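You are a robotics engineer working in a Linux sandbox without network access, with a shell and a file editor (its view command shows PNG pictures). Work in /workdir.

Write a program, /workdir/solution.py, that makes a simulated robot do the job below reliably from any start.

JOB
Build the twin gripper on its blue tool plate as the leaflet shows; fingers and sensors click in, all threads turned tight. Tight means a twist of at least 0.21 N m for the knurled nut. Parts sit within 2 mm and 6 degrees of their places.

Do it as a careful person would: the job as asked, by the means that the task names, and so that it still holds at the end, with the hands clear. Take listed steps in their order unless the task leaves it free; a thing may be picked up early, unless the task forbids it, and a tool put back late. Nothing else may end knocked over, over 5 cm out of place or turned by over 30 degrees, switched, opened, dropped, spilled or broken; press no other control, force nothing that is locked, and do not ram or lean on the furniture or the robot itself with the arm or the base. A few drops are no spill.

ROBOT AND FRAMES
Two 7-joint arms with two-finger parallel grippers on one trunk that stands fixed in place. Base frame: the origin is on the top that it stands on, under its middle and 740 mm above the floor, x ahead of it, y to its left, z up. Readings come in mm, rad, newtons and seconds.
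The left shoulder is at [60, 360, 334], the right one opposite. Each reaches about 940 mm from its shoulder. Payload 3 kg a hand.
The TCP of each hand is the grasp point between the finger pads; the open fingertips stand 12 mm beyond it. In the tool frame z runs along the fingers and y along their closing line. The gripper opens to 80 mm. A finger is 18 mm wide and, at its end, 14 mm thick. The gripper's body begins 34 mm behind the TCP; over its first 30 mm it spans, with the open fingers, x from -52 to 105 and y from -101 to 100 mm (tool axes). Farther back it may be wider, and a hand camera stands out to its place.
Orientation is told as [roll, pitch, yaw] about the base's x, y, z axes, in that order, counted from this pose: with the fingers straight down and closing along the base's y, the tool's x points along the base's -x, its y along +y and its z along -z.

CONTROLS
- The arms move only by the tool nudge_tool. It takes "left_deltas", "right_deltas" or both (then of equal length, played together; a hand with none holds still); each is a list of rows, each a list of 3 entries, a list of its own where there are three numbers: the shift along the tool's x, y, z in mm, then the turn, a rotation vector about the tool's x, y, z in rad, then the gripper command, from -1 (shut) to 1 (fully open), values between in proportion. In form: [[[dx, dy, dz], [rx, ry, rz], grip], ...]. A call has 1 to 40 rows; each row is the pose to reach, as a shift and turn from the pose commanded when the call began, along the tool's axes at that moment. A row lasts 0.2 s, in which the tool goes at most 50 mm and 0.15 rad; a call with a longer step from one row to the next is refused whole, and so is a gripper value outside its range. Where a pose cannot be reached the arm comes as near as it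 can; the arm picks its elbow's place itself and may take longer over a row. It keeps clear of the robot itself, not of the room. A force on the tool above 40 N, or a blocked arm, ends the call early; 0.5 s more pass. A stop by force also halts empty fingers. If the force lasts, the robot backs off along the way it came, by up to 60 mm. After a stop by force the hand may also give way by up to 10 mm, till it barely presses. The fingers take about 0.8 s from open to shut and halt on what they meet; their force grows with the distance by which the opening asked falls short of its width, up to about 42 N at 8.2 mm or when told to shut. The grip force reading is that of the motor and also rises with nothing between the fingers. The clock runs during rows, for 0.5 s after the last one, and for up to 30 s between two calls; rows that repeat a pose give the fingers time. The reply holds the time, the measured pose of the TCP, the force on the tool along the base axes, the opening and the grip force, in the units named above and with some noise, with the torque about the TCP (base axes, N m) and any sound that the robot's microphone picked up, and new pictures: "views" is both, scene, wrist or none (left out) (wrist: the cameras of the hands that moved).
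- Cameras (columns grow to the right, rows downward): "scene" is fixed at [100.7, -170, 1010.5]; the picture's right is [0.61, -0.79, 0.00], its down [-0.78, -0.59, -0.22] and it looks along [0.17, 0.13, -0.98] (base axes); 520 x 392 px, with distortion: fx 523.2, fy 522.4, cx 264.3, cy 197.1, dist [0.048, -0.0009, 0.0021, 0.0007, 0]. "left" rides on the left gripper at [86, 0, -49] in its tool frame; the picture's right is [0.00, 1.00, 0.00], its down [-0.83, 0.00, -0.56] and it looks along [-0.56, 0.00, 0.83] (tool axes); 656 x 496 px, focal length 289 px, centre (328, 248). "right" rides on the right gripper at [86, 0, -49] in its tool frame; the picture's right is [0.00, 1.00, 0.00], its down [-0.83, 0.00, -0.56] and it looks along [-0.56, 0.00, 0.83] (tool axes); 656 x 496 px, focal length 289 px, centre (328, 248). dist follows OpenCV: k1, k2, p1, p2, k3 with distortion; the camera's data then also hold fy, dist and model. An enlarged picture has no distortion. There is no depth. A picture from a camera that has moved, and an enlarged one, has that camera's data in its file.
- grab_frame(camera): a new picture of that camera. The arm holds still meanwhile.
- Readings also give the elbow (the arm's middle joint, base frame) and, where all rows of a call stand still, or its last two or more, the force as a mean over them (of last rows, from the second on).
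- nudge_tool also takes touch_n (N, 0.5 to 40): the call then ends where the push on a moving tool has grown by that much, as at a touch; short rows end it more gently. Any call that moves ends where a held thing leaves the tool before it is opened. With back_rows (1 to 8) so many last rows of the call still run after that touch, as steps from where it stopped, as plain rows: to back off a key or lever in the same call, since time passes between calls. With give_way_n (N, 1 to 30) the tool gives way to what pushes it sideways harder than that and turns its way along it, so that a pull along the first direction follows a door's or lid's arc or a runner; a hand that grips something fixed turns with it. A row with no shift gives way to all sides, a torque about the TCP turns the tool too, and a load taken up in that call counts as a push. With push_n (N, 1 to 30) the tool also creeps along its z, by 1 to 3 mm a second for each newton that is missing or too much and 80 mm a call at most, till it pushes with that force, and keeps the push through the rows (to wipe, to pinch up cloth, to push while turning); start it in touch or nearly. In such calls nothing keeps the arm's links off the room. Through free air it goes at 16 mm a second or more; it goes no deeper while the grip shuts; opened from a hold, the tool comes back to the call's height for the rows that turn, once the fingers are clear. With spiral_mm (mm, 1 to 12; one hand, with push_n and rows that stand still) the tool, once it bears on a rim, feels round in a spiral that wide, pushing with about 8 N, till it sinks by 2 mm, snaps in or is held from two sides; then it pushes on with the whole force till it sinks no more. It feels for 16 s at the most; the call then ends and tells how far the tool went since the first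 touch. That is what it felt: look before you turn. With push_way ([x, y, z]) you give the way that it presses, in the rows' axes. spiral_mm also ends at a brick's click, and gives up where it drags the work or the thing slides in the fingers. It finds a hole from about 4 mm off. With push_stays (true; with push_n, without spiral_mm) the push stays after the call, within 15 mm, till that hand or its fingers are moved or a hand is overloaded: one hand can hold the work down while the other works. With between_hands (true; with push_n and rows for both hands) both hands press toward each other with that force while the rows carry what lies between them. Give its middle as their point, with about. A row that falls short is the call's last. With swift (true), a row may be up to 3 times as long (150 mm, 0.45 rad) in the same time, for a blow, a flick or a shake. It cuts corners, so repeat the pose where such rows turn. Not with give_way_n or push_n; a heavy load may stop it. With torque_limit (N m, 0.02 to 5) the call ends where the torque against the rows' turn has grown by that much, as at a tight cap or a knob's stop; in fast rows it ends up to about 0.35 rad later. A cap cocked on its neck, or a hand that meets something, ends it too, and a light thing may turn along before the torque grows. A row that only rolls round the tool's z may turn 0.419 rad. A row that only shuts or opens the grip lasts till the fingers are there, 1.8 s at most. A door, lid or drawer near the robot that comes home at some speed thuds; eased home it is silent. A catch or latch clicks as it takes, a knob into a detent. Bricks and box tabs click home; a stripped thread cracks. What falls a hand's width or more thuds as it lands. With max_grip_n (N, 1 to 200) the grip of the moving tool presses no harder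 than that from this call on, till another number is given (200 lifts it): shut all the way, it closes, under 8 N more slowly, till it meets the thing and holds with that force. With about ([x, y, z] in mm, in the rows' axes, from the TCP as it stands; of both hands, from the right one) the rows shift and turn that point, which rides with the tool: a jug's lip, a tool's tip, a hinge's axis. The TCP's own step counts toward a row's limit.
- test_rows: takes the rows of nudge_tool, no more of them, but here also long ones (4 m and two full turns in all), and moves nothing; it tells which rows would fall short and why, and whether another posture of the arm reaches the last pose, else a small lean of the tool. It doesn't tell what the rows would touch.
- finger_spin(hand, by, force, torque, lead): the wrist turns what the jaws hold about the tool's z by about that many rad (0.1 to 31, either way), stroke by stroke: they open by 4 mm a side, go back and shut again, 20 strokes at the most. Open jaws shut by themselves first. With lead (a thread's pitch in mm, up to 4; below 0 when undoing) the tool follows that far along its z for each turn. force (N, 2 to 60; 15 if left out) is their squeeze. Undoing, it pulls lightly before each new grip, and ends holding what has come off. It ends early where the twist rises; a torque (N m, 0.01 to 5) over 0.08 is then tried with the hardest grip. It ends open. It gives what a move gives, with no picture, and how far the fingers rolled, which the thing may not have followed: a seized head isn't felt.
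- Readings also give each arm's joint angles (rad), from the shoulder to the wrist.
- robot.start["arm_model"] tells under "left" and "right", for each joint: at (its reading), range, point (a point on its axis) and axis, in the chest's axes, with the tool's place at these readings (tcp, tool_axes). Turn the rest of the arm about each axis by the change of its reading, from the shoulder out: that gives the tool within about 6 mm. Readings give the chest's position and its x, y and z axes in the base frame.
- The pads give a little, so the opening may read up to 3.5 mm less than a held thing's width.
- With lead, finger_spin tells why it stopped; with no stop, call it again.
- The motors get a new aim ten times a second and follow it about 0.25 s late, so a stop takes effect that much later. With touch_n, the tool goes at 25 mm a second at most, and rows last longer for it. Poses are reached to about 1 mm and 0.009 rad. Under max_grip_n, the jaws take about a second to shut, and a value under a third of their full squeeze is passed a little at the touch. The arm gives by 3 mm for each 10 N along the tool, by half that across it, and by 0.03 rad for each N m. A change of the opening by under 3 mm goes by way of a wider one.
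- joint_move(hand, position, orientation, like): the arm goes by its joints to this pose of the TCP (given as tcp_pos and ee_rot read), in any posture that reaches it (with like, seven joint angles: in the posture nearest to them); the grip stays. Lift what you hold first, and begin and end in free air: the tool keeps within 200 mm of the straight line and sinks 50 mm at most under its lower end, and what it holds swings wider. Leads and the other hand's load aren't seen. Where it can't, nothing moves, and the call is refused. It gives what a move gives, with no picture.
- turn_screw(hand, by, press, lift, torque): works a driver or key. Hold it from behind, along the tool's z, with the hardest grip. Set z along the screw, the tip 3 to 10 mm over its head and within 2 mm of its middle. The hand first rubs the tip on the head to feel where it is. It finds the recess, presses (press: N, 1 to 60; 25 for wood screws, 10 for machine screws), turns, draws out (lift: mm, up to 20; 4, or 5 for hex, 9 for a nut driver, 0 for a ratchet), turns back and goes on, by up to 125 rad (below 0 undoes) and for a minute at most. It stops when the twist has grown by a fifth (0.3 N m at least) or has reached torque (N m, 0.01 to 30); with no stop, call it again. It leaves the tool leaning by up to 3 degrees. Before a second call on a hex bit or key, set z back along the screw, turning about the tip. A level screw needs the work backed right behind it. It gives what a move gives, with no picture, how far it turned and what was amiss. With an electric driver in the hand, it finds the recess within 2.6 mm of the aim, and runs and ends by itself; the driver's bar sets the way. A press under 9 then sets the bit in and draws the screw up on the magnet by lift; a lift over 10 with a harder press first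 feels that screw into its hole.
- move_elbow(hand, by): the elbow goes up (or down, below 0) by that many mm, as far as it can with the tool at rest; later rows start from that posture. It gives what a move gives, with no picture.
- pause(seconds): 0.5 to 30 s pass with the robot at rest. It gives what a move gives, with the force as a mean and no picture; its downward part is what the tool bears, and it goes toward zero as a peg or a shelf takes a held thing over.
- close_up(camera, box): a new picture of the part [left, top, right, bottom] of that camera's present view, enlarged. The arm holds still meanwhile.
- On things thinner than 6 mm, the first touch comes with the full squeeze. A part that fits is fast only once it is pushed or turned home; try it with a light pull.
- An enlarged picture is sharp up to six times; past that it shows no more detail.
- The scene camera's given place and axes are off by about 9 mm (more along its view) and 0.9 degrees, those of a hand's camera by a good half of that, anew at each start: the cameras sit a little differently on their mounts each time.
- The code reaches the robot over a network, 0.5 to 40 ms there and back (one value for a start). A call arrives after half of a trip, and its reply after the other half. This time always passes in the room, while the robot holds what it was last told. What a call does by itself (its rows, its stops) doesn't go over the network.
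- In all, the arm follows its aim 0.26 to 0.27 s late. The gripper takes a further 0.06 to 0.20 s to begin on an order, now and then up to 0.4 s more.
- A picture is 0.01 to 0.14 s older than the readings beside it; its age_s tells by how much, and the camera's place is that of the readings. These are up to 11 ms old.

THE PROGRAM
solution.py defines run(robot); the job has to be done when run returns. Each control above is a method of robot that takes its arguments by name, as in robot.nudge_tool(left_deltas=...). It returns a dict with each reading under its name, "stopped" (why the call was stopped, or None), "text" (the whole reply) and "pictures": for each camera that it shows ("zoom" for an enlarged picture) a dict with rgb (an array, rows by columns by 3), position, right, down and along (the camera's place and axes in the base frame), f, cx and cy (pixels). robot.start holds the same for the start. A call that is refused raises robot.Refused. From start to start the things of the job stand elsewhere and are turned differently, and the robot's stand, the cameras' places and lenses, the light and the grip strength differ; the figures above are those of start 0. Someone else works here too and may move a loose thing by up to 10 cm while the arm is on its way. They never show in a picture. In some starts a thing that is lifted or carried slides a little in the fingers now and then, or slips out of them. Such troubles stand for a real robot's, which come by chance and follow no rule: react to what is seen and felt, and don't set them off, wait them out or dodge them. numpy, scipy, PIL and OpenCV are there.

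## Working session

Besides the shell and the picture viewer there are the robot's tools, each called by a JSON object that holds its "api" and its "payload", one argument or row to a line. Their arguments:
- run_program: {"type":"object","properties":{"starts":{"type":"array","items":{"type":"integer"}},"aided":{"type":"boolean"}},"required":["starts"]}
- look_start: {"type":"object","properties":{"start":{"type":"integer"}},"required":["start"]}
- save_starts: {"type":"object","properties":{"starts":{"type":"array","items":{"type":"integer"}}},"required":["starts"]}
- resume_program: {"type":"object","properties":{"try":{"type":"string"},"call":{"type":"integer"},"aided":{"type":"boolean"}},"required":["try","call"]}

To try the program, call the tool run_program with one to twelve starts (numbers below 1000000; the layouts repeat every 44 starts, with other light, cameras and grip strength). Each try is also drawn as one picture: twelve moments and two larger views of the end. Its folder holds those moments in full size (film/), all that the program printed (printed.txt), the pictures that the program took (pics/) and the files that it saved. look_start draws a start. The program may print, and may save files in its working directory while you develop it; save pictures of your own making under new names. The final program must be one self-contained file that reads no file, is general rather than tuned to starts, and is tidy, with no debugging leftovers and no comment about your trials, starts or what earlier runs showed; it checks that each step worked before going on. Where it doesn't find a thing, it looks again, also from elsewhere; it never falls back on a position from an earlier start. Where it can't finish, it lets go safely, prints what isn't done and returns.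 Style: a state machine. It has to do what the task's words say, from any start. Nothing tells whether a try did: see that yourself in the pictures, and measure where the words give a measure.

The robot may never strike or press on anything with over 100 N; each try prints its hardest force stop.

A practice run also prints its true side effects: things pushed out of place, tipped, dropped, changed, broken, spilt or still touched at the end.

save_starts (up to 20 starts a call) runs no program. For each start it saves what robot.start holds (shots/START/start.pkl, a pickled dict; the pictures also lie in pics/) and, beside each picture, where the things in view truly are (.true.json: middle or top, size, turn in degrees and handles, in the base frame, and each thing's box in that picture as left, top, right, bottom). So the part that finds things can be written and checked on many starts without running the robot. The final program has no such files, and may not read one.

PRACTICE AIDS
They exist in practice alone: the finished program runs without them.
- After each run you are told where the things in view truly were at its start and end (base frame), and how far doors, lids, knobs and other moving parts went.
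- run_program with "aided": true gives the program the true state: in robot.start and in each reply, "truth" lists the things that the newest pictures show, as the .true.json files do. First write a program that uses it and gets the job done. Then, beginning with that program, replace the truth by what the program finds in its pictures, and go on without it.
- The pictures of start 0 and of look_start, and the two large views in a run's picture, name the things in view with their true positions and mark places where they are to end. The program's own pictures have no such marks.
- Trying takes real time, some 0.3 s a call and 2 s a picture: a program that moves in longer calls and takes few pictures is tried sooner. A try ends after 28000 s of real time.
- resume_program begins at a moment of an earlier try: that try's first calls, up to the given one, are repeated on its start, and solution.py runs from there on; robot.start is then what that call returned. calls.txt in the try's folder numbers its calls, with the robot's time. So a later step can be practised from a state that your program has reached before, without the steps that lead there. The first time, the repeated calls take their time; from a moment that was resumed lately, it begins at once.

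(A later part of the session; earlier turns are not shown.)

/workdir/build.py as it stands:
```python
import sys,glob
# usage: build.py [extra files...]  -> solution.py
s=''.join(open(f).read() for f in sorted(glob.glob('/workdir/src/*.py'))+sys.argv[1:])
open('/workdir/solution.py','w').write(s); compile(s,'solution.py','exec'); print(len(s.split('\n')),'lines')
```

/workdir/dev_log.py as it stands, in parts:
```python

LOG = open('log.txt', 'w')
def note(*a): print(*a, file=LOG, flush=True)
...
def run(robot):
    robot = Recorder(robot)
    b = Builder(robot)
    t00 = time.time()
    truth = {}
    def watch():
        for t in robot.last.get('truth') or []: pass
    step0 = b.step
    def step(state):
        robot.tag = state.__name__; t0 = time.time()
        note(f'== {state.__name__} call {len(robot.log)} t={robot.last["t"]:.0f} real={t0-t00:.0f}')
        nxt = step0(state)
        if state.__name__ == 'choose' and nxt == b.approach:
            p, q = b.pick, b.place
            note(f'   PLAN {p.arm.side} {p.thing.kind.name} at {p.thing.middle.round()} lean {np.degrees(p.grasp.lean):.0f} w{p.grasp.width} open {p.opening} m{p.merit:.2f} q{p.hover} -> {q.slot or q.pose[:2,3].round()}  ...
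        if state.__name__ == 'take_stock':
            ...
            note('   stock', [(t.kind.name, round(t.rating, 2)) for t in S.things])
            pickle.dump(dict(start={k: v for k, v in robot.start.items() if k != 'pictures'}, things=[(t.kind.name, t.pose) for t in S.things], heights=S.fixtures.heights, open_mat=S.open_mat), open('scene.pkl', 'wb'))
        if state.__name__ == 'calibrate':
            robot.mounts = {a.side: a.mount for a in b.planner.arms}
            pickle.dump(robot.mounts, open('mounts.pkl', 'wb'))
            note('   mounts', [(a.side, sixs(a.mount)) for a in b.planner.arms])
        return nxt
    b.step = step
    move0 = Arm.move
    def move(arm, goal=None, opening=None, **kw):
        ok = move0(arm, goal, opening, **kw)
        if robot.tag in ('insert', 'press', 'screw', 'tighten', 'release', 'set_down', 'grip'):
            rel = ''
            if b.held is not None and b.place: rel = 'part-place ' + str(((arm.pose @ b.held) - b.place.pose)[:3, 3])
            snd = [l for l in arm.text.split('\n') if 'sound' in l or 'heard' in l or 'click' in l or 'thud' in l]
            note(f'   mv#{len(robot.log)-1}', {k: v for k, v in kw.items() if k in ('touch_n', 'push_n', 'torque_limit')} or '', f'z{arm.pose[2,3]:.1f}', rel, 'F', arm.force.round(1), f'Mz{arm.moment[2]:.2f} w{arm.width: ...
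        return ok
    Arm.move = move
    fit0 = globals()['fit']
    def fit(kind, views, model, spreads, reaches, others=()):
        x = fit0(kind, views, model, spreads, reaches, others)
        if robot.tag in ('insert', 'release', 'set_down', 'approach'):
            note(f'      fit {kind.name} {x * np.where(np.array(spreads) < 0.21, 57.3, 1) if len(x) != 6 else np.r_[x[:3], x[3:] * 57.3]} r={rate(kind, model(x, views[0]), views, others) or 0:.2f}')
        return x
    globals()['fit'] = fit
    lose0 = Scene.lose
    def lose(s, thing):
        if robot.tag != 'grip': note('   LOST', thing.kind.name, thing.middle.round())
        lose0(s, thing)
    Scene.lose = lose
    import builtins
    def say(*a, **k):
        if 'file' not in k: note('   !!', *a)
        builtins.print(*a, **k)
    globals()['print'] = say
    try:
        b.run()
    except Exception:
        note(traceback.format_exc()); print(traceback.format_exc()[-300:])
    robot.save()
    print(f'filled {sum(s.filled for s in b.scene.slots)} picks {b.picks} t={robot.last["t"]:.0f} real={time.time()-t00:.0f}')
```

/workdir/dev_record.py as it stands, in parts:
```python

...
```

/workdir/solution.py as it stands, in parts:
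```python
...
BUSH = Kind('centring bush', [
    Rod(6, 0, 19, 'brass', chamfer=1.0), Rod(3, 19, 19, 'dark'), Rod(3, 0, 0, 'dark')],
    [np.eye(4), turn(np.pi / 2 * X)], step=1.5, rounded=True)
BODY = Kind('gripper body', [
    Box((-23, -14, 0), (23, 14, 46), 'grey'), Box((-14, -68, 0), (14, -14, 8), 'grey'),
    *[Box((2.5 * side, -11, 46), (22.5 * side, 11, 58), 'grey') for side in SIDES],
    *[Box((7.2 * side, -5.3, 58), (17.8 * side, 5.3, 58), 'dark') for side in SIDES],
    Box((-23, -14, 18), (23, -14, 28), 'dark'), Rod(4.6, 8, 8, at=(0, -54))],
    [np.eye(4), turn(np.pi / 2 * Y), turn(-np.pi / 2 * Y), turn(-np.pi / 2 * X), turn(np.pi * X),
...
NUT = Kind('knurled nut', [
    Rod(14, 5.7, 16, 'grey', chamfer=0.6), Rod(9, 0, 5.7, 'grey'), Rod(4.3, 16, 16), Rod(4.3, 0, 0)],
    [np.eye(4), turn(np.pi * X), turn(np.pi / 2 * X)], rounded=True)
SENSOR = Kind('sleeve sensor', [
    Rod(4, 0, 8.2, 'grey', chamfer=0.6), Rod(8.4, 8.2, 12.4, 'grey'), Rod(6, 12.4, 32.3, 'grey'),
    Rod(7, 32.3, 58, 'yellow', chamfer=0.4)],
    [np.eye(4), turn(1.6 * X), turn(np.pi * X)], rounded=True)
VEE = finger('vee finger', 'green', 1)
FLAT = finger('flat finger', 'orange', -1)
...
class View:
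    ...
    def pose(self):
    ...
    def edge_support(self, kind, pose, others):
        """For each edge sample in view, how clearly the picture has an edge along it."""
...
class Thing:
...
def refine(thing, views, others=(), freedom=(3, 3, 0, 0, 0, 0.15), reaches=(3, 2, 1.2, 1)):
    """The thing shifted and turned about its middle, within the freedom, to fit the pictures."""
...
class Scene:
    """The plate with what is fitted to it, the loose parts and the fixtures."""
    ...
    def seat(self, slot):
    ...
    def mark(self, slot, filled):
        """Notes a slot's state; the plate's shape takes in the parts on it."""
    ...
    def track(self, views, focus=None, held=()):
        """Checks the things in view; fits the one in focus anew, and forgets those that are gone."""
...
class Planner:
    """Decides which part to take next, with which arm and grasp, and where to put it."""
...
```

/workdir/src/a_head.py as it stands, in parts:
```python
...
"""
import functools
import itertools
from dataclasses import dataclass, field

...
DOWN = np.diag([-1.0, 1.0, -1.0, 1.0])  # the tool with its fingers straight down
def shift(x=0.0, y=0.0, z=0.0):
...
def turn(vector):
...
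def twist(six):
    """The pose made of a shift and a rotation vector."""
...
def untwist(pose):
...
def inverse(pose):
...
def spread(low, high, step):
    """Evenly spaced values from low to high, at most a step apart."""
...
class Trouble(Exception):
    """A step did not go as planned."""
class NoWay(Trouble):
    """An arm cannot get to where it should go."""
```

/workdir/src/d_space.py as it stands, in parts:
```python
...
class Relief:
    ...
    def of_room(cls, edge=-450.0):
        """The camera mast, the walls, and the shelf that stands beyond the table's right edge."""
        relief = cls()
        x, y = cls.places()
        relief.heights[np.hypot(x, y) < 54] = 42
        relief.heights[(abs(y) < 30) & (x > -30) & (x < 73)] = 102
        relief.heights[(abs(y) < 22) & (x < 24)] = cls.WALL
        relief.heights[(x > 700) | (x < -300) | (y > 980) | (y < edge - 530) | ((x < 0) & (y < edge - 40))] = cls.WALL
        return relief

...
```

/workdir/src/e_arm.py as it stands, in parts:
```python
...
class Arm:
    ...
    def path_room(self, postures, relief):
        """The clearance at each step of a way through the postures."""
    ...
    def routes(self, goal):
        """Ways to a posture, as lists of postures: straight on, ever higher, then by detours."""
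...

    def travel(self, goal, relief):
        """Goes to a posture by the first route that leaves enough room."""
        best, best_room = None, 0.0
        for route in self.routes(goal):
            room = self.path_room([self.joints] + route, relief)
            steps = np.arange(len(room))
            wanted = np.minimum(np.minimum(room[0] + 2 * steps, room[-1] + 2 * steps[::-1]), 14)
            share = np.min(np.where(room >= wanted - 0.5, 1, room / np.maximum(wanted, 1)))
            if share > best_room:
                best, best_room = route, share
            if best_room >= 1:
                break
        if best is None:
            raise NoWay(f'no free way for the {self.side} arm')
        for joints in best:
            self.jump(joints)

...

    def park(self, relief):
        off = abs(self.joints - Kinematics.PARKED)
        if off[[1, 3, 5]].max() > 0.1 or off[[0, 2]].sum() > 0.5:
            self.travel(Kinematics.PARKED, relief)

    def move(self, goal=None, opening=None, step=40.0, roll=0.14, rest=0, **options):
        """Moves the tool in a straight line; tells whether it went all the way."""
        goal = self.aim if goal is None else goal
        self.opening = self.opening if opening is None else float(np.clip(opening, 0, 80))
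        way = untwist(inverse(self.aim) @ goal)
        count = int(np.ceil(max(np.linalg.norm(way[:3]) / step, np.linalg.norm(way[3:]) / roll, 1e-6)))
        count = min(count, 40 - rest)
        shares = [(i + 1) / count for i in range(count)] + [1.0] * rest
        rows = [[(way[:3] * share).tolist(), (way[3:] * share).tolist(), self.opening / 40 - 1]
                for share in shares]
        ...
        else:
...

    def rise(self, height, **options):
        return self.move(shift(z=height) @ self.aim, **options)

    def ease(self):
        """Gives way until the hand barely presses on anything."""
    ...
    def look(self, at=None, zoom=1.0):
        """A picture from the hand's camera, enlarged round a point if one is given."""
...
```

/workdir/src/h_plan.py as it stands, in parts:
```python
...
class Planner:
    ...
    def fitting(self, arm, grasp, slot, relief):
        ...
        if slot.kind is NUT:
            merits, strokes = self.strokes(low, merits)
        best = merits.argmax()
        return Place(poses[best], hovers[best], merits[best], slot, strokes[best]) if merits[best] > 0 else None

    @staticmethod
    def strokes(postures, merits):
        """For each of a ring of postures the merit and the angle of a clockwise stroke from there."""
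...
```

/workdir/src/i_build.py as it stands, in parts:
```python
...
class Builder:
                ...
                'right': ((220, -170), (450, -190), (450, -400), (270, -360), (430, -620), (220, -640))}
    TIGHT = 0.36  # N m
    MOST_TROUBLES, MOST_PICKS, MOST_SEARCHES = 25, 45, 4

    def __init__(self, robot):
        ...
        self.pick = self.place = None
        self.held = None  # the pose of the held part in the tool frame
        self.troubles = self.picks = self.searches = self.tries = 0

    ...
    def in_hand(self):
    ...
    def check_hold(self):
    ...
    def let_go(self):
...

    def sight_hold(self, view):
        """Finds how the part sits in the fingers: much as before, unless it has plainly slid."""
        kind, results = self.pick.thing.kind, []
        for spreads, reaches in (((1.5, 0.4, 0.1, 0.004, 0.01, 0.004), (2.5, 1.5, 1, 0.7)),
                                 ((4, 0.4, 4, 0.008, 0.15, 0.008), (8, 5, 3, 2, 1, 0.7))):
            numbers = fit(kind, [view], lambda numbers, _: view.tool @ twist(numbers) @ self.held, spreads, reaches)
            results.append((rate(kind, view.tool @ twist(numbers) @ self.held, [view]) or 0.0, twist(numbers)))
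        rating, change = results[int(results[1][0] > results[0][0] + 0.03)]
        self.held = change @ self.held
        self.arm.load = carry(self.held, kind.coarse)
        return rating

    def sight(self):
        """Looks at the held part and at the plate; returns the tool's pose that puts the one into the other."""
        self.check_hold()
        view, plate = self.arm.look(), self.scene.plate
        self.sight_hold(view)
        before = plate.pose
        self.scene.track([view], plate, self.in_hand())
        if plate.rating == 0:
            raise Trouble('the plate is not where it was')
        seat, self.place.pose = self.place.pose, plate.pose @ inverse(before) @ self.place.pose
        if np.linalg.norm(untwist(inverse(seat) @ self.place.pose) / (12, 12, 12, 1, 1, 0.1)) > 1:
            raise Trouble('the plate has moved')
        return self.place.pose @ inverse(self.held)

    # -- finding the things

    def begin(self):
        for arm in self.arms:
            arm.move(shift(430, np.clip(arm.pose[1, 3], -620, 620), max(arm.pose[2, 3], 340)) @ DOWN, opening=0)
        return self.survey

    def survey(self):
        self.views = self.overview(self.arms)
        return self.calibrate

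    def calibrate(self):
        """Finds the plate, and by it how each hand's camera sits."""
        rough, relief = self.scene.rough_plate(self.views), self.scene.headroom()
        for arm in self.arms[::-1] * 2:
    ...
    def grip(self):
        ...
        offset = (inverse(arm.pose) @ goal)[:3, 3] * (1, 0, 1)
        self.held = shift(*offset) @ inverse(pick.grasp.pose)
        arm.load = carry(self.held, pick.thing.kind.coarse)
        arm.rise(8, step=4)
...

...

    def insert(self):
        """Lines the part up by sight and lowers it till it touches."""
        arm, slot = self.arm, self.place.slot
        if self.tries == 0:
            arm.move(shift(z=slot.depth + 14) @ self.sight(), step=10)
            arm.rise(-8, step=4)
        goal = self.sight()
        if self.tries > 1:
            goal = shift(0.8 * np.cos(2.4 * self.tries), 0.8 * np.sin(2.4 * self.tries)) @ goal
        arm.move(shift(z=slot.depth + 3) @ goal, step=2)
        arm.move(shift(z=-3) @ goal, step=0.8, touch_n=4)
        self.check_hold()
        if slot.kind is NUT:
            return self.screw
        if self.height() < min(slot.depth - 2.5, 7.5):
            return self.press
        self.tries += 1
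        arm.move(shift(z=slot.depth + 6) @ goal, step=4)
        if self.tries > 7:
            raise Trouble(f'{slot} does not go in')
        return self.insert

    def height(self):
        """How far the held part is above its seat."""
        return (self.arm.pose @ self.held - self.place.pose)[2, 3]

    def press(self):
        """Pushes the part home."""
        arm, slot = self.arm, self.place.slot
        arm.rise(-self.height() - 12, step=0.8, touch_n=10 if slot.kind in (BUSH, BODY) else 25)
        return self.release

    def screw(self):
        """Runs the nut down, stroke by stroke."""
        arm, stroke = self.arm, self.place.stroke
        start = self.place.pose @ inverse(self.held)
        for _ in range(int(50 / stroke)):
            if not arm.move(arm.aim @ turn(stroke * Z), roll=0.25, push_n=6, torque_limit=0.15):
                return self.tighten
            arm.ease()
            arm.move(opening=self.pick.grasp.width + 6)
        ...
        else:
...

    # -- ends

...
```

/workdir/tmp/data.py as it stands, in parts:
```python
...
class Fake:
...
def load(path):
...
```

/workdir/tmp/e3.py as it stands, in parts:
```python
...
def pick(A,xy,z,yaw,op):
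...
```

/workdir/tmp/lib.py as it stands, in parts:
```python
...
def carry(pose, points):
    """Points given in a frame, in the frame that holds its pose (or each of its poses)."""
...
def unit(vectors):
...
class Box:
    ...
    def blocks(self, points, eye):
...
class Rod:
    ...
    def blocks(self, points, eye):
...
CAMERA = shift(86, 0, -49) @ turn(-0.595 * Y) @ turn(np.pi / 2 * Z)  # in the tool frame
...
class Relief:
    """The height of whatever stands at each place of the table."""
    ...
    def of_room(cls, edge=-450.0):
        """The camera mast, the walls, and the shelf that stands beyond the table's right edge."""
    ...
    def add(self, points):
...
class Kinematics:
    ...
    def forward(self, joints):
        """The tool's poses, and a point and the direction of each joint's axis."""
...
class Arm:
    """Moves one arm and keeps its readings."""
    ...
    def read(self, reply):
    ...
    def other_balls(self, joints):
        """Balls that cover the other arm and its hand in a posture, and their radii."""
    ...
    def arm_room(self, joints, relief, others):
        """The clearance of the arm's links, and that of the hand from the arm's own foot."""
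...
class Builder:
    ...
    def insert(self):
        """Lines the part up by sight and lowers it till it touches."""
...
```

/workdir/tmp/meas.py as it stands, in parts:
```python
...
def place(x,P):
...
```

```bash
cd /workdir && cat > tmp/jm.py <<'E'
import sys; sys.path.insert(0,'tmp')
from data import *
for run in sys.argv[1:]:
    L=pickle.load(open(f'runs/{run}/log.pkl','rb'))
    f=Fake(); f.start=L[0][2]; arms={s:Arm(f,s) for s in('left','right')}; arms['left'].other,arms['right'].other=arms['right'],arms['left']
    seen=0
    for i,(n,kw,r,t) in enumerate(L):
        if n=='joint_move':
            a=arms[kw['hand']]; q=np.array(kw['like'])
            Q=a.joints+(q-a.joints)*np.linspace(0,1,25)[:,None]
            P=a.kinematics.forward(Q)[0]; p=P[:,:3,3]; ch=np.linspace(p[0],p[-1],25)
            u=unit(p[-1]-p[0]); d=p-p[0]; perp=np.linalg.norm(d-np.clip(d@u,0,np.linalg.norm(p[-1]-p[0]))[:,None]*u,axis=1).max()
            room=a.arm_room(Q,Relief.of_room(),a.other_balls(a.other.joints)).min()
            dev=np.linalg.norm(p-ch,axis=1).max(); sink=ch[:,2].min()-p[:,2].min()
            ref=isinstance(r,str); seen+=ref
            if (ref and seen<4) or (not ref and (dev>120 or sink>20)):
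                t0=[x[2]['t'] for x in L[:i] if isinstance(x[2],dict) and 't' in x[2]][-1]
                print(run,i,t,'REF' if ref else f'dt {r["t"]-t0:.1f}',f'dev {dev:.0f} perp {perp:.0f} sink {sink:.0f} room {room:.0f} tilt {np.degrees(np.arccos(-P[:,2,2].max())):.0f} dq {abs(q-a.joints).max():.1f}')
        if isinstance(r,dict) and 'left_tcp_pos' in r:
            for a in arms.values(): a.read(r)
E
python tmp/jm.py 015_start0 015_start12
```

```text
015_start0 14 survey dt 3.9 dev 226 perp 225 sink 0 room 24 tilt 34 dq 1.8
015_start0 15 survey dt 2.5 dev 165 perp 161 sink 0 room 24 tilt 34 dq 1.0
015_start0 29 calibrate dt 4.3 dev 165 perp 159 sink 0 room 24 tilt 3 dq 1.1
015_start0 30 calibrate dt 3.6 dev 186 perp 186 sink 0 room 24 tilt 15 dq 1.7
015_start0 76 approach dt 4.1 dev 263 perp 261 sink 0 room 24 tilt 0 dq 2.1
015_start0 98 approach dt 4.9 dev 216 perp 216 sink 0 room 24 tilt 1 dq 2.0
015_start0 101 approach dt 4.4 dev 209 perp 200 sink 7 room 24 tilt 33 dq 2.3
015_start0 108 deliver REF dev 127 perp 125 sink 2 room 24 tilt 53 dq 1.4
015_start0 111 deliver REF dev 138 perp 136 sink 2 room 23 tilt 51 dq 1.7
015_start0 113 deliver dt 4.6 dev 123 perp 123 sink 2 room 23 tilt 69 dq 1.1
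015_start0 608 deliver dt 4.4 dev 52 perp 50 sink 20 room 24 tilt 64 dq 1.0
015_start0 643 approach dt 4.6 dev 278 perp 277 sink 0 room 24 tilt 0 dq 2.1
015_start0 645 approach dt 4.3 dev 279 perp 278 sink 0 room 24 tilt 0 dq 2.2
015_start12 14 survey dt 3.8 dev 226 perp 225 sink 0 room 24 tilt 34 dq 1.8
015_start12 15 survey dt 3.3 dev 165 perp 161 sink 0 room 24 tilt 34 dq 1.0
015_start12 29 calibrate dt 4.8 dev 182 perp 181 sink 0 room 14 tilt 3 dq 1.9
015_start12 30 calibrate dt 3.5 dev 160 perp 160 sink 0 room 24 tilt 15 dq 1.5
015_start12 69 approach dt 4.1 dev 246 perp 245 sink 0 room 24 tilt 2 dq 2.1
015_start12 72 approach dt 3.3 dev 181 perp 170 sink 0 room 24 tilt 51 dq 1.7
015_start12 79 deliver REF dev 108 perp 46 sink 0 room 24 tilt 22 dq 2.8
015_start12 82 deliver REF dev 119 perp 62 sink 0 room 24 tilt 24 dq 2.9
015_start12 84 deliver REF dev 119 perp 62 sink 0 room 24 tilt 24 dq 2.9
```

```bash
cd /workdir && cat > tmp/jm2.py <<'E'
import sys; sys.path.insert(0,'tmp')
from data import *
for run,ns in (('015_start0',(108,111,113)),('015_start12',(73,79,82))):
    L=pickle.load(open(f'runs/{run}/log.pkl','rb'))
    f=Fake(); f.start=L[0][2]; arms={s:Arm(f,s) for s in('left','right')}; arms['left'].other,arms['right'].other=arms['right'],arms['left']
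    for i,(n,kw,r,t) in enumerate(L):
        if i in ns and n=='joint_move':
            a=arms[kw['hand']]; q=np.array(kw['like'])
            Q=a.joints+(q-a.joints)*np.linspace(0,1,9)[:,None]
            P=a.kinematics.forward(Q)[0]
            print(run,i,isinstance(r,str),a.joints,q); print(P[:,:3,3].round().T); print('cam',carry(P,[[100,0,-65]])[:,0].round().T)
        if isinstance(r,dict) and 'left_tcp_pos' in r:
            for a in arms.values(): a.read(r)
    if run.endswith('12'):
        for i in range(68,75): print(i,L[i][0],L[i][2].get('t'),L[i][2].get('right_tcp_pos'),L[i][2].get('right_joint angles'))
E
python tmp/jm2.py
```

```text
015_start0 108 True [ 2.53  0.21 -1.33  2.69 -2.64 -0.45 -2.02] [ 1.72  0.18 -0.89  2.25 -1.22  0.71 -2.  ]
[[114. 141. 183. 236. 297. 359. 417. 468. 508.]
 [118.  54.  -3. -46. -74. -83. -75. -52. -18.]
 [118. 116. 126. 144. 168. 195. 222. 246. 266.]]
cam [[  21.   52.   99.  159.  229.  305.  380.  451.  512.]
 [  81.   10.  -54. -106. -142. -160. -157. -136. -100.]
 [ 183.  183.  193.  213.  239.  269.  300.  329.  353.]]
015_start0 111 True [ 2.7   0.18 -1.48  2.68 -2.74 -0.48 -1.9 ] [ 1.55  0.41 -0.8   2.13 -1.    0.61 -1.95]
[[113. 141. 187. 246. 313. 382. 447. 503. 546.]
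 [119.  49. -12. -60. -88. -96. -85. -59. -21.]
 [131. 130. 138. 153. 171. 190. 205. 214. 215.]]
cam [[  21.   54.  107.  175.  254.  339.  423.  501.  567.]
 [  81.    3.  -67. -122. -159. -173. -166. -137.  -92.]
 [ 196.  197.  208.  225.  247.  270.  290.  304.  308.]]
015_start0 113 False [ 2.7   0.18 -1.48  2.68 -2.74 -0.48 -1.9 ] [ 1.81  0.29 -1.13  2.23 -1.66  0.63 -1.93]
[[113. 148. 195. 253. 319. 387. 454. 515. 568.]
 [119.  62.  13. -26. -50. -58. -49. -24.  14.]
 [131. 129. 137. 152. 175. 201. 231. 260. 288.]]
cam [[  20.   57.  106.  168.  238.  314.  392.  467.  537.]
 [  82.   20.  -35.  -81. -114. -132. -132. -115.  -83.]
 [ 196.  194.  201.  214.  235.  260.  289.  320.  350.]]
015_start12 79 True [ 0.76  0.29  0.59  2.46  2.78 -0.46  1.66] [ 0.97  0.32 -0.    2.5   0.    0.32  0.74]
[[156. 223. 275. 310. 328. 333. 329. 324. 324.]
 [-66. -45. -17.  13.  39.  56.  60.  49.  23.]
 [101.  92.  91.  94.  95.  93.  85.  74.  62.]]
cam [[256. 306. 330. 328. 306. 276. 246. 227. 226.]
 [-65. -14.  39.  83. 111. 116.  97.  56.   1.]
 [165. 172. 182. 189. 188. 179. 162. 143. 127.]]
015_start12 82 True [ 0.66  0.22  0.67  2.46  2.88 -0.53  1.55] [ 0.97  0.32 -0.    2.5   0.    0.32  0.74]
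[[157. 229. 286. 324. 342. 345. 338. 329. 325.]
 [-65. -49. -23.   9.  38.  57.  63.  51.  24.]
 [130. 119. 116. 117. 115. 109.  97.  80.  62.]]
cam [[257. 311. 338. 338. 318. 286. 254. 231. 227.]
 [-65. -18.  32.  77. 107. 115.  98.  58.   1.]
 [195. 200. 209. 213. 209. 195. 173. 148. 127.]]
68 joint_move 128.1 [288.2, -757.0, 368.7] [-1.042, -0.3, -0.007, 2.3, 0.0, 1.138, -0.805]
69 joint_move 132.2 [288.1, -757.1, 368.9] [-1.044, -0.3, -0.007, 2.3, 0.0, 1.138, -0.805]
70 nudge_tool 133.3 [288.0, -757.2, 368.8] [-1.044, -0.3, -0.007, 2.3, 0.0, 1.138, -0.805]
71 joint_move 135.5 [573.2, -221.3, 349.2] [-0.379, -0.145, 0.447, 2.272, 0.934, 1.018, 0.099]
72 joint_move 138.8 [155.9, -66.5, 100.1] [0.677, 0.302, 0.695, 2.48, 2.702, -0.463, 1.745]
73 grab_frame None None None
74 nudge_tool 139.9 [156.5, -66.2, 74.8] [0.77, 0.367, 0.613, 2.477, 2.613, -0.417, 1.84]
```

```bash
cd /workdir
python - <<'E'
import re
def sub(path, old, new, count=1):
    s=open(path).read(); assert old in s, (path, old[:60]); open(path,'w').write(s.replace(old,new,count))
sub('src/a_head.py','from dataclasses import dataclass, field','from dataclasses import dataclass')
sub('src/d_space.py',"relief.heights[(abs(y) < 22) & (x < 24)] = cls.WALL","relief.heights[(abs(y) < 34) & (x < 38)] = cls.WALL")
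s=open('src/e_arm.py').read()
a=s.index('    def travel(self'); b=s.index('    def park(self')
s=s[:a]+'''    def best_route(self, goal, relief, skip):
        """The first route that leaves enough room, else the roomiest; so many are passed over."""
        best, best_share = None, 0.0
        for route in itertools.islice(self.routes(goal), skip, None):
            room = self.path_room([self.joints] + route, relief)
            steps = np.arange(len(room))
            wanted = np.minimum(np.minimum(room[0] + 2 * steps, room[-1] + 2 * steps[::-1]), 14)
            share = np.min(np.where(room >= wanted - 0.5, 1, room / np.maximum(wanted, 1)))
            if share > best_share:
                best, best_share = route, share
            if best_share >= 1:
                break
        return best

    def travel(self, goal, relief):
        """Goes to a posture; where the robot refuses one route, by another."""
        for skip in (0, 3, 9):
            route = self.best_route(goal, relief, skip)
            if route is None:
                break
            if all(self.jump(joints) for joints in route):
                return
        raise NoWay(f'no free way for the {self.side} arm')

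    def jump(self, joints, splits=3):
        """Goes straight by the joints, in parts if the robot would not follow that way; tells whether it arrived."""
        poses = self.kinematics.forward(np.linspace(self.joints, joints, 13))[0]
        path = poses[:, :3, 3]
        chord = np.linspace(path[0], path[-1], len(path))
        if np.linalg.norm(path - chord, axis=1).max() < 175 and path[:, 2].min() > chord[:, 2].min() - 40:
            angles = Rotation.from_matrix((poses[-1] @ DOWN)[:3, :3]).as_euler('xyz')
            with contextlib.suppress(self.robot.Refused):
                self.read(self.robot.joint_move(hand=self.side, position=path[-1].tolist(),
                                                orientation=angles.tolist(), like=joints.tolist()))
                self.aim = self.pose
                if self.stopped:
                    raise Trouble(self.stopped)
                return True
        return splits > 0 and self.jump((self.joints + joints) / 2, splits - 1) and self.jump(joints, splits - 1)

'''+s[b:]
a=s.index('    def move(self'); b=s.index('    def rise(self')
s=s[:a]+'''    def play(self, rows, **options):
        """Runs rows of a pose, as six numbers from the present aim, and an opening; tells whether all ran."""
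        deltas = [[way[:3].tolist(), way[3:].tolist(), opening / 40 - 1] for way, opening in rows]
        try:
            self.read(self.robot.nudge_tool(**{f'{self.side}_deltas': deltas}, **options))
        except self.robot.Refused as refusal:
            raise NoWay(f'the {self.side} arm refused to move: {refusal}') from refusal
        way, self.opening = rows[-1]
        done = not self.stopped and 'out of reach' not in self.text
        if self.stopped and "row's line" in self.stopped and np.linalg.norm(way[:3]) > 0.1:
            gone = untwist(inverse(self.aim) @ self.pose)[:3]
            self.aim = self.aim @ twist(way * (gone @ way[:3]) / (way[:3] @ way[:3]))
        else:
            self.aim = self.aim @ twist(way) if done and 'push_n' not in options else self.pose
        return done

    def move(self, goal=None, opening=None, step=40.0, roll=0.14, rest=0, **options):
        """Moves the tool in a straight line, by rows of at most the given step and roll, and then rests."""
        way = np.zeros(6) if goal is None else untwist(inverse(self.aim) @ goal)
        opening = self.opening if opening is None else float(np.clip(opening, 0, 80))
        count = int(np.clip(np.ceil(max(np.linalg.norm(way[:3]) / step, np.linalg.norm(way[3:]) / roll)), 1, 40 - rest))
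        return self.play([(way * min(1.0, (i + 1) / count), opening) for i in range(count + rest)], **options)

    def wind(self, stroke, shut, wide, **options):
        """Turns what is between the fingers clockwise by as many strokes as one call holds; ends open."""
        rolls = [angle * np.r_[0, 0, 0, Z] for angle in spread(0, stroke, 0.4)]
        rows = [(way, shut) for way in rolls + rolls[-1:]] + [(way, wide) for way in rolls[::-1] + rolls[:1]]
        return self.play(rows * (40 // len(rows)), **options)

'''+s[b:]
open('src/e_arm.py','w').write(s)
sub('src/a_head.py','import functools','import contextlib\nimport functools')

s=open('src/i_build.py').read()
a=s.index('    def sight_hold(self'); b=s.index('    # -- finding the things')
s=s[:a]+'''    def sight_hold(self, view):
        """Finds how the part sits in the fingers: as it was gripped, unless it has plainly slid down."""
        kind = self.pick.thing.kind
        plumb = turn(np.arctan2(-view.tool[2, 0], -view.tool[2, 2]) * Y)

        def attempt(slid, tipped, spreads):
            def held(numbers):
                return plumb @ twist(numbers + (0, 0, slid, 0, tipped, 0)) @ inverse(plumb) @ self.gripped

            numbers = fit(kind, [view], lambda numbers, _: view.tool @ held(numbers), spreads, (2.5, 1.5, 1, 0.7))
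            support = view.edge_support(kind, view.tool @ held(numbers), ())
            return support.sum() / (len(support) + 1), abs(numbers[0]), held(numbers)

        support, aside, self.held = attempt(0, 0, (1.0, 0.4, 0.05, 0.004, 0.01, 0.004))
        best = max((attempt(slid, tipped, (0.4, 0.4, 2.5, 0.004, 0.03, 0.004)) for slid in (1.5, 4, 7, 10, 13)
                    for tipped in ((0,) if kind.rounded else (-0.08, 0, 0.08))), key=lambda result: result[0])
        if best[0] > support + (0.05 if aside < 1.3 else -0.03):
            support, _, self.held = best
        self.arm.load = carry(self.held, kind.coarse)
        return support

    def follow_plate(self, view, parts):
        """Finds the plate anew, and with it the place of the part."""
        plate, before = self.scene.plate, self.scene.plate.pose
        self.scene.track([view], plate, parts)
        if plate.rating == 0:
            raise Trouble('the plate is not where it was')
        seat, self.place.pose = self.place.pose, plate.pose @ inverse(before) @ self.place.pose
        if np.linalg.norm(untwist(inverse(seat) @ self.place.pose) / (12, 12, 12, 1, 1, 0.1)) > 1:
            raise Trouble('the plate has moved')

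    def sight(self):
        """Looks at the held part and at the plate; returns the tool's pose that puts the one into the other."""
        self.check_hold()
        view = self.arm.look()
        self.sight_hold(view)
        self.follow_plate(view, self.in_hand())
        return self.place.pose @ inverse(self.held)

    def sight_seated(self):
        """Looks at the part after the fingers have left it; returns it as it is seen."""
        slot, view = self.place.slot, self.arm.look()
        self.follow_plate(view, [Thing(slot.kind, self.place.pose)])
        return max((refine(Thing(slot.kind, shift(z=height) @ self.place.pose), [view], self.scene.things,
                           (0.1, 0.1, 3, 0, 0, 0), (3, 2, 1, 0.7)) for height in spread(0, slot.depth, 4)),
                   key=lambda thing: thing.rating)

'''+s[b:]
s=s.replace('''        self.held = shift(*offset) @ inverse(pick.grasp.pose)
''','''        self.held = self.gripped = shift(*offset) @ inverse(pick.grasp.pose)
''')
s=s.replace('''        self.held = None  # the pose of the held part in the tool frame
''','''        self.held = self.gripped = None  # the held part's pose in the tool frame, now and when it was taken
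''')
a=s.index('    def insert(self'); b=s.index('    # -- ends')
s=s[:a]+'''    def insert(self):
        """Lines the part up by sight and pushes it in."""
        arm, slot = self.arm, self.place.slot
        if self.tries == 0:
            arm.move(shift(z=slot.depth + 8) @ self.sight(), step=8)
        goal = self.sight()
        if self.tries > 1:
            goal = shift(0.9 * np.cos(2.4 * self.tries), 0.9 * np.sin(2.4 * self.tries)) @ goal
        arm.move(shift(z=slot.depth + 3) @ goal, step=2)
        arm.move(shift(z=-12) @ goal, step=0.9, touch_n=self.PUSH[slot.kind])
        self.check_hold()
        if slot.kind is NUT:
            return self.start_nut
        if self.height() < 3:
            return self.release
        self.tries += 1
        arm.move(shift(z=slot.depth + 7) @ goal, step=4)
        if self.tries > 4:
            self.place.slot = None
            raise Trouble(f'{slot} does not go in')
        return self.insert

    def height(self):
        """How far the held part is above its seat."""
        return (self.arm.pose @ self.held - self.place.pose)[2, 3]

    def start_nut(self):
        """Gives the nut its first turn on the stud, and leaves it there."""
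        arm = self.arm
        arm.move(arm.aim @ turn(self.place.stroke * Z), roll=0.2, push_n=6, torque_limit=0.1)
        arm.ease()
        arm.move(opening=self.pick.grasp.width + Planner.RELEASE)
        self.let_go()
        self.tries = 0
        return self.screw

    def screw(self):
        """Runs the nut down by a few strokes with a light grip, which slips before it drags the plate."""
        arm, grasp = self.arm, self.pick.grasp
        seen = self.sight_seated()
        arm.move(self.place.pose @ grasp.pose, step=4)
        self.tries += 1
        if self.tries > 25:
            raise Trouble('the nut does not run down')
        if arm.wind(self.place.stroke, grasp.width - 3, grasp.width + Planner.RELEASE, push_n=5, torque_limit=0.1):
            return self.screw
        return self.tighten

    def tighten(self):
        """Turns the nut on in small steps till the twist is high enough."""
        arm, grasp = self.arm, self.pick.grasp
        arm.ease()
        arm.move(opening=grasp.width + Planner.RELEASE)
        self.sight_seated()
        arm.move(self.place.pose @ grasp.pose, step=4)
        arm.move(opening=0)
        arm.move(push_n=15, rest=4)
        for _ in range(int(self.place.stroke / 0.04)):
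            arm.move(arm.aim @ turn(0.04 * Z), roll=0.02, rest=3, torque_limit=self.TIGHT)
            if arm.moment[2] > self.TIGHT:
                return self.release
        self.tries += 1
        if self.tries > 25:
            raise Trouble('the nut does not get tight')
        return self.tighten

    def release(self):
        """Lets go, and looks whether the part sits in its place."""
        arm, slot, scene = self.arm, self.place.slot, self.scene
        arm.ease()
        arm.move(opening=self.pick.grasp.width + Planner.RELEASE, rest=1)
        self.let_go()
        arm.rise(55, step=15)
        seen = self.sight_seated()
        if seen.rating > Scene.FOUND - 0.1 and seen.pose[2, 3] < slot.place[2] + 1.8:
            scene.mark(slot, True)
        elif seen.rating > Scene.FOUND:
            scene.loose.append(seen)
        else:
            scene.last_seen = seen.middle
        return self.choose

'''+s[b:]
s=s.replace("    TIGHT = 0.36  # N m\n","    PUSH = {BUSH: 18, BODY: 18, NUT: 6, SENSOR: 26, VEE: 26, FLAT: 26}  # N\n    TIGHT = 0.3  # N m\n")
open('src/i_build.py','w').write(s)

s=open('dev_log.py').read()
a=s.index('    move0 = Arm.move'); b=s.index('    lose0 = Scene.lose')
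s=s[:a]+'''    play0 = Arm.play
    def play(arm, rows, **kw):
        ok = play0(arm, rows, **kw)
        tail = [l for l in arm.text.split('chest axes')[-1].split('\\n')[1:] if not l.startswith('stop')]
        if robot.tag in ('insert', 'start_nut', 'screw', 'tighten', 'release', 'set_down') or tail or (arm.stopped):
            rel = ''
            if b.place: rel = ('part-place ' + str(((arm.pose @ b.held) - b.place.pose)[:3, 3].round(1))) if b.held is not None else 'tool ' + str((lambda v: np.r_[v[:3], 57.3 * v[3:]].round(1))(untwist(inverse(b.place.pose @ b.pick.grasp.pose) @ arm.pose)))
            note(f'   mv#{len(robot.log)-1}', ' '.join(f'{k[:5]}{v}' for k, v in kw.items()), rel, 'F', arm.force.round(1), f'Mz{arm.moment[2]:.2f} w{arm.width:.1f} sq{arm.squeeze:.0f}', (arm.stopped or '').replace('stopped in ', '').replace(' hand)', ')')[:60], *[l[:90] for l in tail])
        return ok
    Arm.play = play
    hold0 = b.sight_hold
    def sight_hold(view):
        r = hold0(view)
        v = untwist(b.held @ inverse(b.gripped)); k = b.pick.thing.kind
        mid = carry(view.tool @ b.held, [k.middle])[0]
        tr = min((t for t in robot.last.get('truth') or [] if t['name'] == k.name), key=lambda t: np.linalg.norm(t['centre'] - mid), default=None)
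        note(f'      hold {np.r_[v[:3], v[3:] * 57.3].round(1)} s={r:.2f}', f'true-est {(tr["centre"] - mid).round(1)} h {np.diff(tr["foot_top_z"])}' if tr else '')
        return r
    b.sight_hold = sight_hold
    follow0 = b.follow_plate
    def follow_plate(view, parts):
        p0 = b.scene.plate.pose
        try: follow0(view, parts)
        finally:
            v = untwist(inverse(p0) @ b.scene.plate.pose)
            note(f'      plate d {v[:2].round(1)} {v[5] * 57.3:.1f} r={b.scene.plate.rating:.2f}')
    b.follow_plate = follow_plate
    seated0 = b.sight_seated
    def sight_seated():
        t = seated0()
        tr = min((x for x in robot.last.get('truth') or [] if x['name'] == t.kind.name), key=lambda x: np.linalg.norm(x['centre'] - t.middle), default=None)
        note(f'      seated {t.kind.name} dz {t.pose[2, 3] - b.place.pose[2, 3]:.2f} r={t.rating:.2f}', f'true {tr["foot_top_z"]} yaw {tr["yaw"]}' if tr else '')
        return t
    b.sight_seated = sight_seated
'''+s[b:]
s=s.replace("""    truth = {}
    def watch():
        for t in robot.last.get('truth') or []: pass
""","""    if HALF: b.scene.slots = [s for s in b.scene.slots if s.place[0] < 0]
""")
s=s.replace("LOG = open(","HALF = False\nLOG = open(")
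s=s.replace("""        if 'file' not in k: note('   !!', *a)
        builtins.print(*a, **k)""","""        if 'file' not in k: note('   !!', *a)
        else: builtins.print(*a, **k)""")
s=s.replace("print(traceback.format_exc()[-300:])","builtins.print(traceback.format_exc()[-150:])")
s=s.replace("    print(f'filled","    builtins.print(f'filled").replace("picks {b.picks}","picks {b.picks} troubles {b.troubles}")
open('dev_log.py','w').write(s)
E
sed -i 's/^HALF = False/HALF = True/' dev_log.py; grep -n "fit0\|import builtins" dev_log.py; python build.py dev_record.py dev_log.py && python -c "
import ast;ast.parse(open('solution.py').read())"; cat dev_log.py | sed -n 1,20p
```

```text
70:    import builtins
1927 lines


HALF = True
LOG = open('log.txt', 'w')
def note(*a): print(*a, file=LOG, flush=True)
def sixs(p): v = untwist(p); return f'{v[:3]} {np.degrees(v[3:]).round(1)}'

def run(robot):
    robot = Recorder(robot)
    b = Builder(robot)
    t00 = time.time()
    if HALF: b.scene.slots = [s for s in b.scene.slots if s.place[0] < 0]
    step0 = b.step
    def step(state):
        robot.tag = state.__name__; t0 = time.time()
        note(f'== {state.__name__} call {len(robot.log)} t={robot.last["t"]:.0f} real={t0-t00:.0f}')
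        nxt = step0(state)
        if state.__name__ == 'choose' and nxt == b.approach:
            p, q = b.pick, b.place
            note(f'   PLAN {p.arm.side} {p.thing.kind.name} at {p.thing.middle.round()} lean {np.degrees(p.grasp.lean):.0f} w{p.grasp.width} open {p.opening} m{p.merit:.2f} q{p.hover} -> {q.slot or q.pose[:2,3].round()} m{q.merit:.2f} stroke {np.degrees(q.stroke):.0f}')
```

```bash
cd /workdir && python - <<'E'
def sub(path, old, new, count=1):
    s=open(path).read(); assert old in s, (path, old[:60]); open(path,'w').write(s.replace(old,new,count))
sub('src/h_plan.py','''            merits, strokes = self.strokes(low, merits)
''','''            merits, strokes = self.strokes(low, merits)
        plate, rim = self.scene.plate, np.add([slot.place], (0, 0, slot.depth + 2))
        eyes = carry(inverse(plate.pose), (poses @ grasp.pose @ CAMERA)[:, :3, 3])
        merits = merits * [0.4 if plate.kind.blocks(rim, eye)[0] else 1.0 for eye in eyes]
''')
sub('dev_log.py','''    if HALF: b.scene.slots = [s for s in b.scene.slots if s.place[0] < 0]
''','''    if HALF:
        def due():
            L = [s for s in b.scene.slots if s.place[0] < 0 and not s.filled]
            return [s for s in L if s.step == min(x.step for x in L)]
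        b.scene.due = due
''')
E
python build.py dev_record.py dev_log.py
```

```text
1934 lines
```

{"api": "run_program", "payload": {
  "starts": [0,12,6,8],
  "aided": true
}}

```text
start 0: the program ran to its end; ended at 574 s after 303 calls; force stops 0; side effects: none; picture: runs/016_start0/film.png
truly, at the start (base frame, mm): tool plate middle [330.0, -79.0, 14.0], turned -84.0 degrees; centring bush middle [449.0, -141.0, 10.0], turned -103.0 degrees; gripper body middle [140.0, 127.0, 29.0], turned 112.0 degrees; centring bush middle [481.0, 68.0, 10.0], turned -164.0 degrees; gripper body middle [379.0, 146.0, 29.0], turned 93.0 degrees; knurled nut middle [113.0, -68.0, 8.0], turned -145.0 degrees; vee finger middle [297.0, -308.0, 27.0], turned -135.0 degrees; flat finger middle [475.0, -211.0, 27.0], turned 79.0 degrees; sleeve sensor middle [199.0, -53.0, 29.0], turned 160.0 degrees; knurled nut middle [259.0, 119.0, 8.0], turned -48.0 degrees; vee finger middle [287.0, -414.0, 27.0], turned -153.0 degrees; flat finger middle [124.0, -11.0, 27.0], turned 6.0 degrees; sleeve sensor middle [196.0, -305.0, 29.0], turned 109.0 degrees; leaflet middle [612.0, -107.0, 133.0], turned -90.0 degrees; copper sleeve middle [337.0, 385.0, 39.0], turned 90.0 degrees; aluminium sleeve middle [293.0, 385.0, 39.0], turned 90.0 degrees
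truly, at the end (base frame, mm): tool plate middle [312.0, -96.0, 14.0], turned -109.0 degrees; gripper body middle [140.0, 127.0, 29.0], turned 112.0 degrees; centring bush middle [481.0, 68.0, 10.0], turned -164.0 degrees; gripper body middle [316.0, -42.0, 41.0], turned -109.0 degrees; knurled nut middle [290.0, -33.0, 44.0], turned 166.0 degrees; vee finger middle [297.0, -308.0, 27.0], turned -135.0 degrees; flat finger middle [475.0, -211.0, 27.0], turned 79.0 degrees; sleeve sensor middle [199.0, -53.0, 29.0], turned 160.0 degrees; knurled nut middle [290.0, -33.0, 28.0], turned -72.0 degrees; vee finger middle [287.0, -414.0, 27.0], turned -153.0 degrees; flat finger middle [124.0, -11.0, 27.0], turned 6.0 degrees; sleeve sensor middle [196.0, -305.0, 29.0], turned 109.0 degrees
filled 2 picks 7 troubles 3 t=574 real=1206

start 12: the program ran to its end; ended at 601 s after 266 calls; force stops 0; side effects: none; picture: runs/016_start12/film.png
truly, at the start (base frame, mm): tool plate middle [347.0, -25.0, 14.0], turned 103.0 degrees; centring bush middle [156.0, -66.0, 10.0], turned -153.0 degrees; gripper body middle [404.0, 175.0, 29.0], turned 53.0 degrees; centring bush middle [192.0, -210.0, 10.0], turned -24.0 degrees; gripper body middle [200.0, 85.0, 29.0], turned 35.0 degrees; knurled nut middle [172.0, 199.0, 8.0], turned -131.0 degrees; vee finger middle [335.0, -158.0, 27.0], turned -57.0 degrees; flat finger middle [404.0, -407.0, 27.0], turned 2.0 degrees; sleeve sensor middle [342.0, -243.0, 36.0], turned 26.0 degrees; knurled nut middle [220.0, 2.0, 8.0], turned -125.0 degrees; vee finger middle [392.0, -203.0, 27.0], turned -63.0 degrees; flat finger middle [137.0, -233.0, 27.0], turned -68.0 degrees; sleeve sensor middle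 [405.0, -367.0, 29.0], turned -85.0 degrees; leaflet middle [598.0, 40.0, 133.0], turned -94.0 degrees
truly, at the end (base frame, mm): tool plate middle [346.0, -27.0, 14.0], turned 101.0 degrees; centring bush middle [156.0, -66.0, 10.0], turned -153.0 degrees; gripper body middle [371.0, -76.0, 41.0], turned 101.0 degrees; gripper body middle [107.0, 91.0, 29.0], turned 62.0 degrees; knurled nut middle [172.0, 199.0, 8.0], turned -131.0 degrees; vee finger middle [335.0, -158.0, 27.0], turned -57.0 degrees; flat finger middle [371.0, 269.0, 8.0], turned -180.0 degrees; sleeve sensor middle [310.0, -87.0, 33.0], turned -129.0 degrees; knurled nut middle [397.0, -70.0, 28.0], turned 152.0 degrees; vee finger middle [347.0, -93.0, 88.0], turned 101.0 degrees; flat finger middle [479.0, -307.0, 8.0], turned 90.0 degrees; sleeve sensor middle [405.0, -367.0, 29.0], turned -85.0 degrees; guide bridge middle [440.0, 630.0, 19.0], turned -90.0 degrees
filled 5 picks 15 troubles 6 t=601 real=1158

start 6: the program ran to its end; ended at 432 s after 215 calls; force stops 0; side effects: none; picture: runs/016_start6/film.png
truly, at the start (base frame, mm): tool plate middle [309.0, -110.0, 14.0], turned -90.0 degrees; centring bush middle [216.0, -118.0, 10.0], turned 41.0 degrees; gripper body middle [447.0, -59.0, 29.0], turned 140.0 degrees; centring bush middle [159.0, -72.0, 10.0], turned 110.0 degrees; gripper body middle [157.0, 186.0, 29.0], turned 146.0 degrees; knurled nut middle [333.0, 114.0, 8.0], turned -9.0 degrees; vee finger middle [388.0, -332.0, 27.0], turned -6.0 degrees; flat finger middle [379.0, -477.0, 27.0], turned 172.0 degrees; knurled nut middle [365.0, 50.0, 8.0], turned 75.0 degrees; vee finger middle [371.0, -276.0, 27.0], turned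 140.0 degrees; flat finger middle [102.0, -69.0, 27.0], turned -140.0 degrees; sleeve sensor middle [402.0, -230.0, 29.0], turned -133.0 degrees; leaflet middle [611.0, -130.0, 133.0], turned -90.0 degrees
truly, at the end (base frame, mm): tool plate middle [307.0, -110.0, 14.0], turned -90.0 degrees; centring bush middle [319.0, -58.0, 13.0], turned 30.0 degrees; gripper body middle [291.0, -58.0, 41.0], turned -90.0 degrees; centring bush middle [159.0, -72.0, 10.0], turned 110.0 degrees; gripper body middle [157.0, 186.0, 29.0], turned 146.0 degrees; knurled nut middle [333.0, 114.0, 8.0], turned -9.0 degrees; vee finger middle [388.0, -332.0, 27.0], turned -6.0 degrees; flat finger middle [318.0, -71.0, 88.0], turned -90.0 degrees; sleeve sensor middle [319.0, -450.0, 29.0], turned 172.0 degrees; knurled nut middle [264.0, -58.0, 28.0], turned -90.0 degrees; vee finger middle [318.0, -46.0, 88.0], turned -90.0 degrees; flat finger middle [102.0, -69.0, 27.0], turned -140.0 degrees; sleeve sensor middle [353.0, -58.0, 33.0], turned 153.0 degrees; guide bridge middle [440.0, 580.0, 19.0], turned -90.0 degrees
filled 6 picks 7 troubles 1 t=432 real=871

start 8: the program ran to its end; ended at 1310 s after 758 calls; force stops 0; side effects: none; picture: runs/016_start8/film.png
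truly, at the start (base frame, mm): tool plate middle [336.0, -67.0, 14.0], turned -92.0 degrees; centring bush middle [132.0, 36.0, 10.0], turned -13.0 degrees; gripper body middle [412.0, 203.0, 29.0], turned -105.0 degrees; centring bush middle [284.0, 209.0, 10.0], turned 57.0 degrees; gripper body middle [307.0, 112.0, 29.0], turned -143.0 degrees; knurled nut middle [305.0, 341.0, 8.0], turned 171.0 degrees; vee finger middle [438.0, -341.0, 27.0], turned -36.0 degrees; flat finger middle [395.0, -218.0, 27.0], turned 32.0 degrees; sleeve sensor middle [177.0, 14.0, 29.0], turned 175.0 degrees; knurled nut middle [440.0, -183.0, 8.0], turned -113.0 degrees; vee finger middle [447.0, -234.0, 27.0], turned 86.0 degrees; flat finger middle [430.0, -281.0, 27.0], turned 91.0 degrees; leaflet middle [599.0, -90.0, 133.0], turned -84.0 degrees
truly, at the end (base frame, mm): tool plate middle [359.0, -49.0, 14.0], turned -109.0 degrees; centring bush middle [132.0, 36.0, 10.0], turned -13.0 degrees; gripper body middle [412.0, 203.0, 29.0], turned -105.0 degrees; gripper body middle [362.0, 5.0, 41.0], turned -109.0 degrees; knurled nut middle [305.0, 341.0, 8.0], turned 171.0 degrees; vee finger middle [392.0, 8.0, 88.0], turned -109.0 degrees; flat finger middle [384.0, -15.0, 88.0], turned -109.0 degrees; sleeve sensor middle [238.0, 3.0, 8.0], turned -95.0 degrees; knurled nut middle [336.0, 14.0, 28.0], turned -73.0 degrees; vee finger middle [447.0, -234.0, 27.0], turned 86.0 degrees; flat finger middle [430.0, -281.0, 27.0], turned 91.0 degrees; sleeve sensor middle [420.0, -15.0, 33.0], turned -136.0 degrees; guide bridge middle [440.0, 630.0, 19.0], turned -90.0 degrees
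filled 6 picks 8 troubles 2 t=1310 real=2999
```

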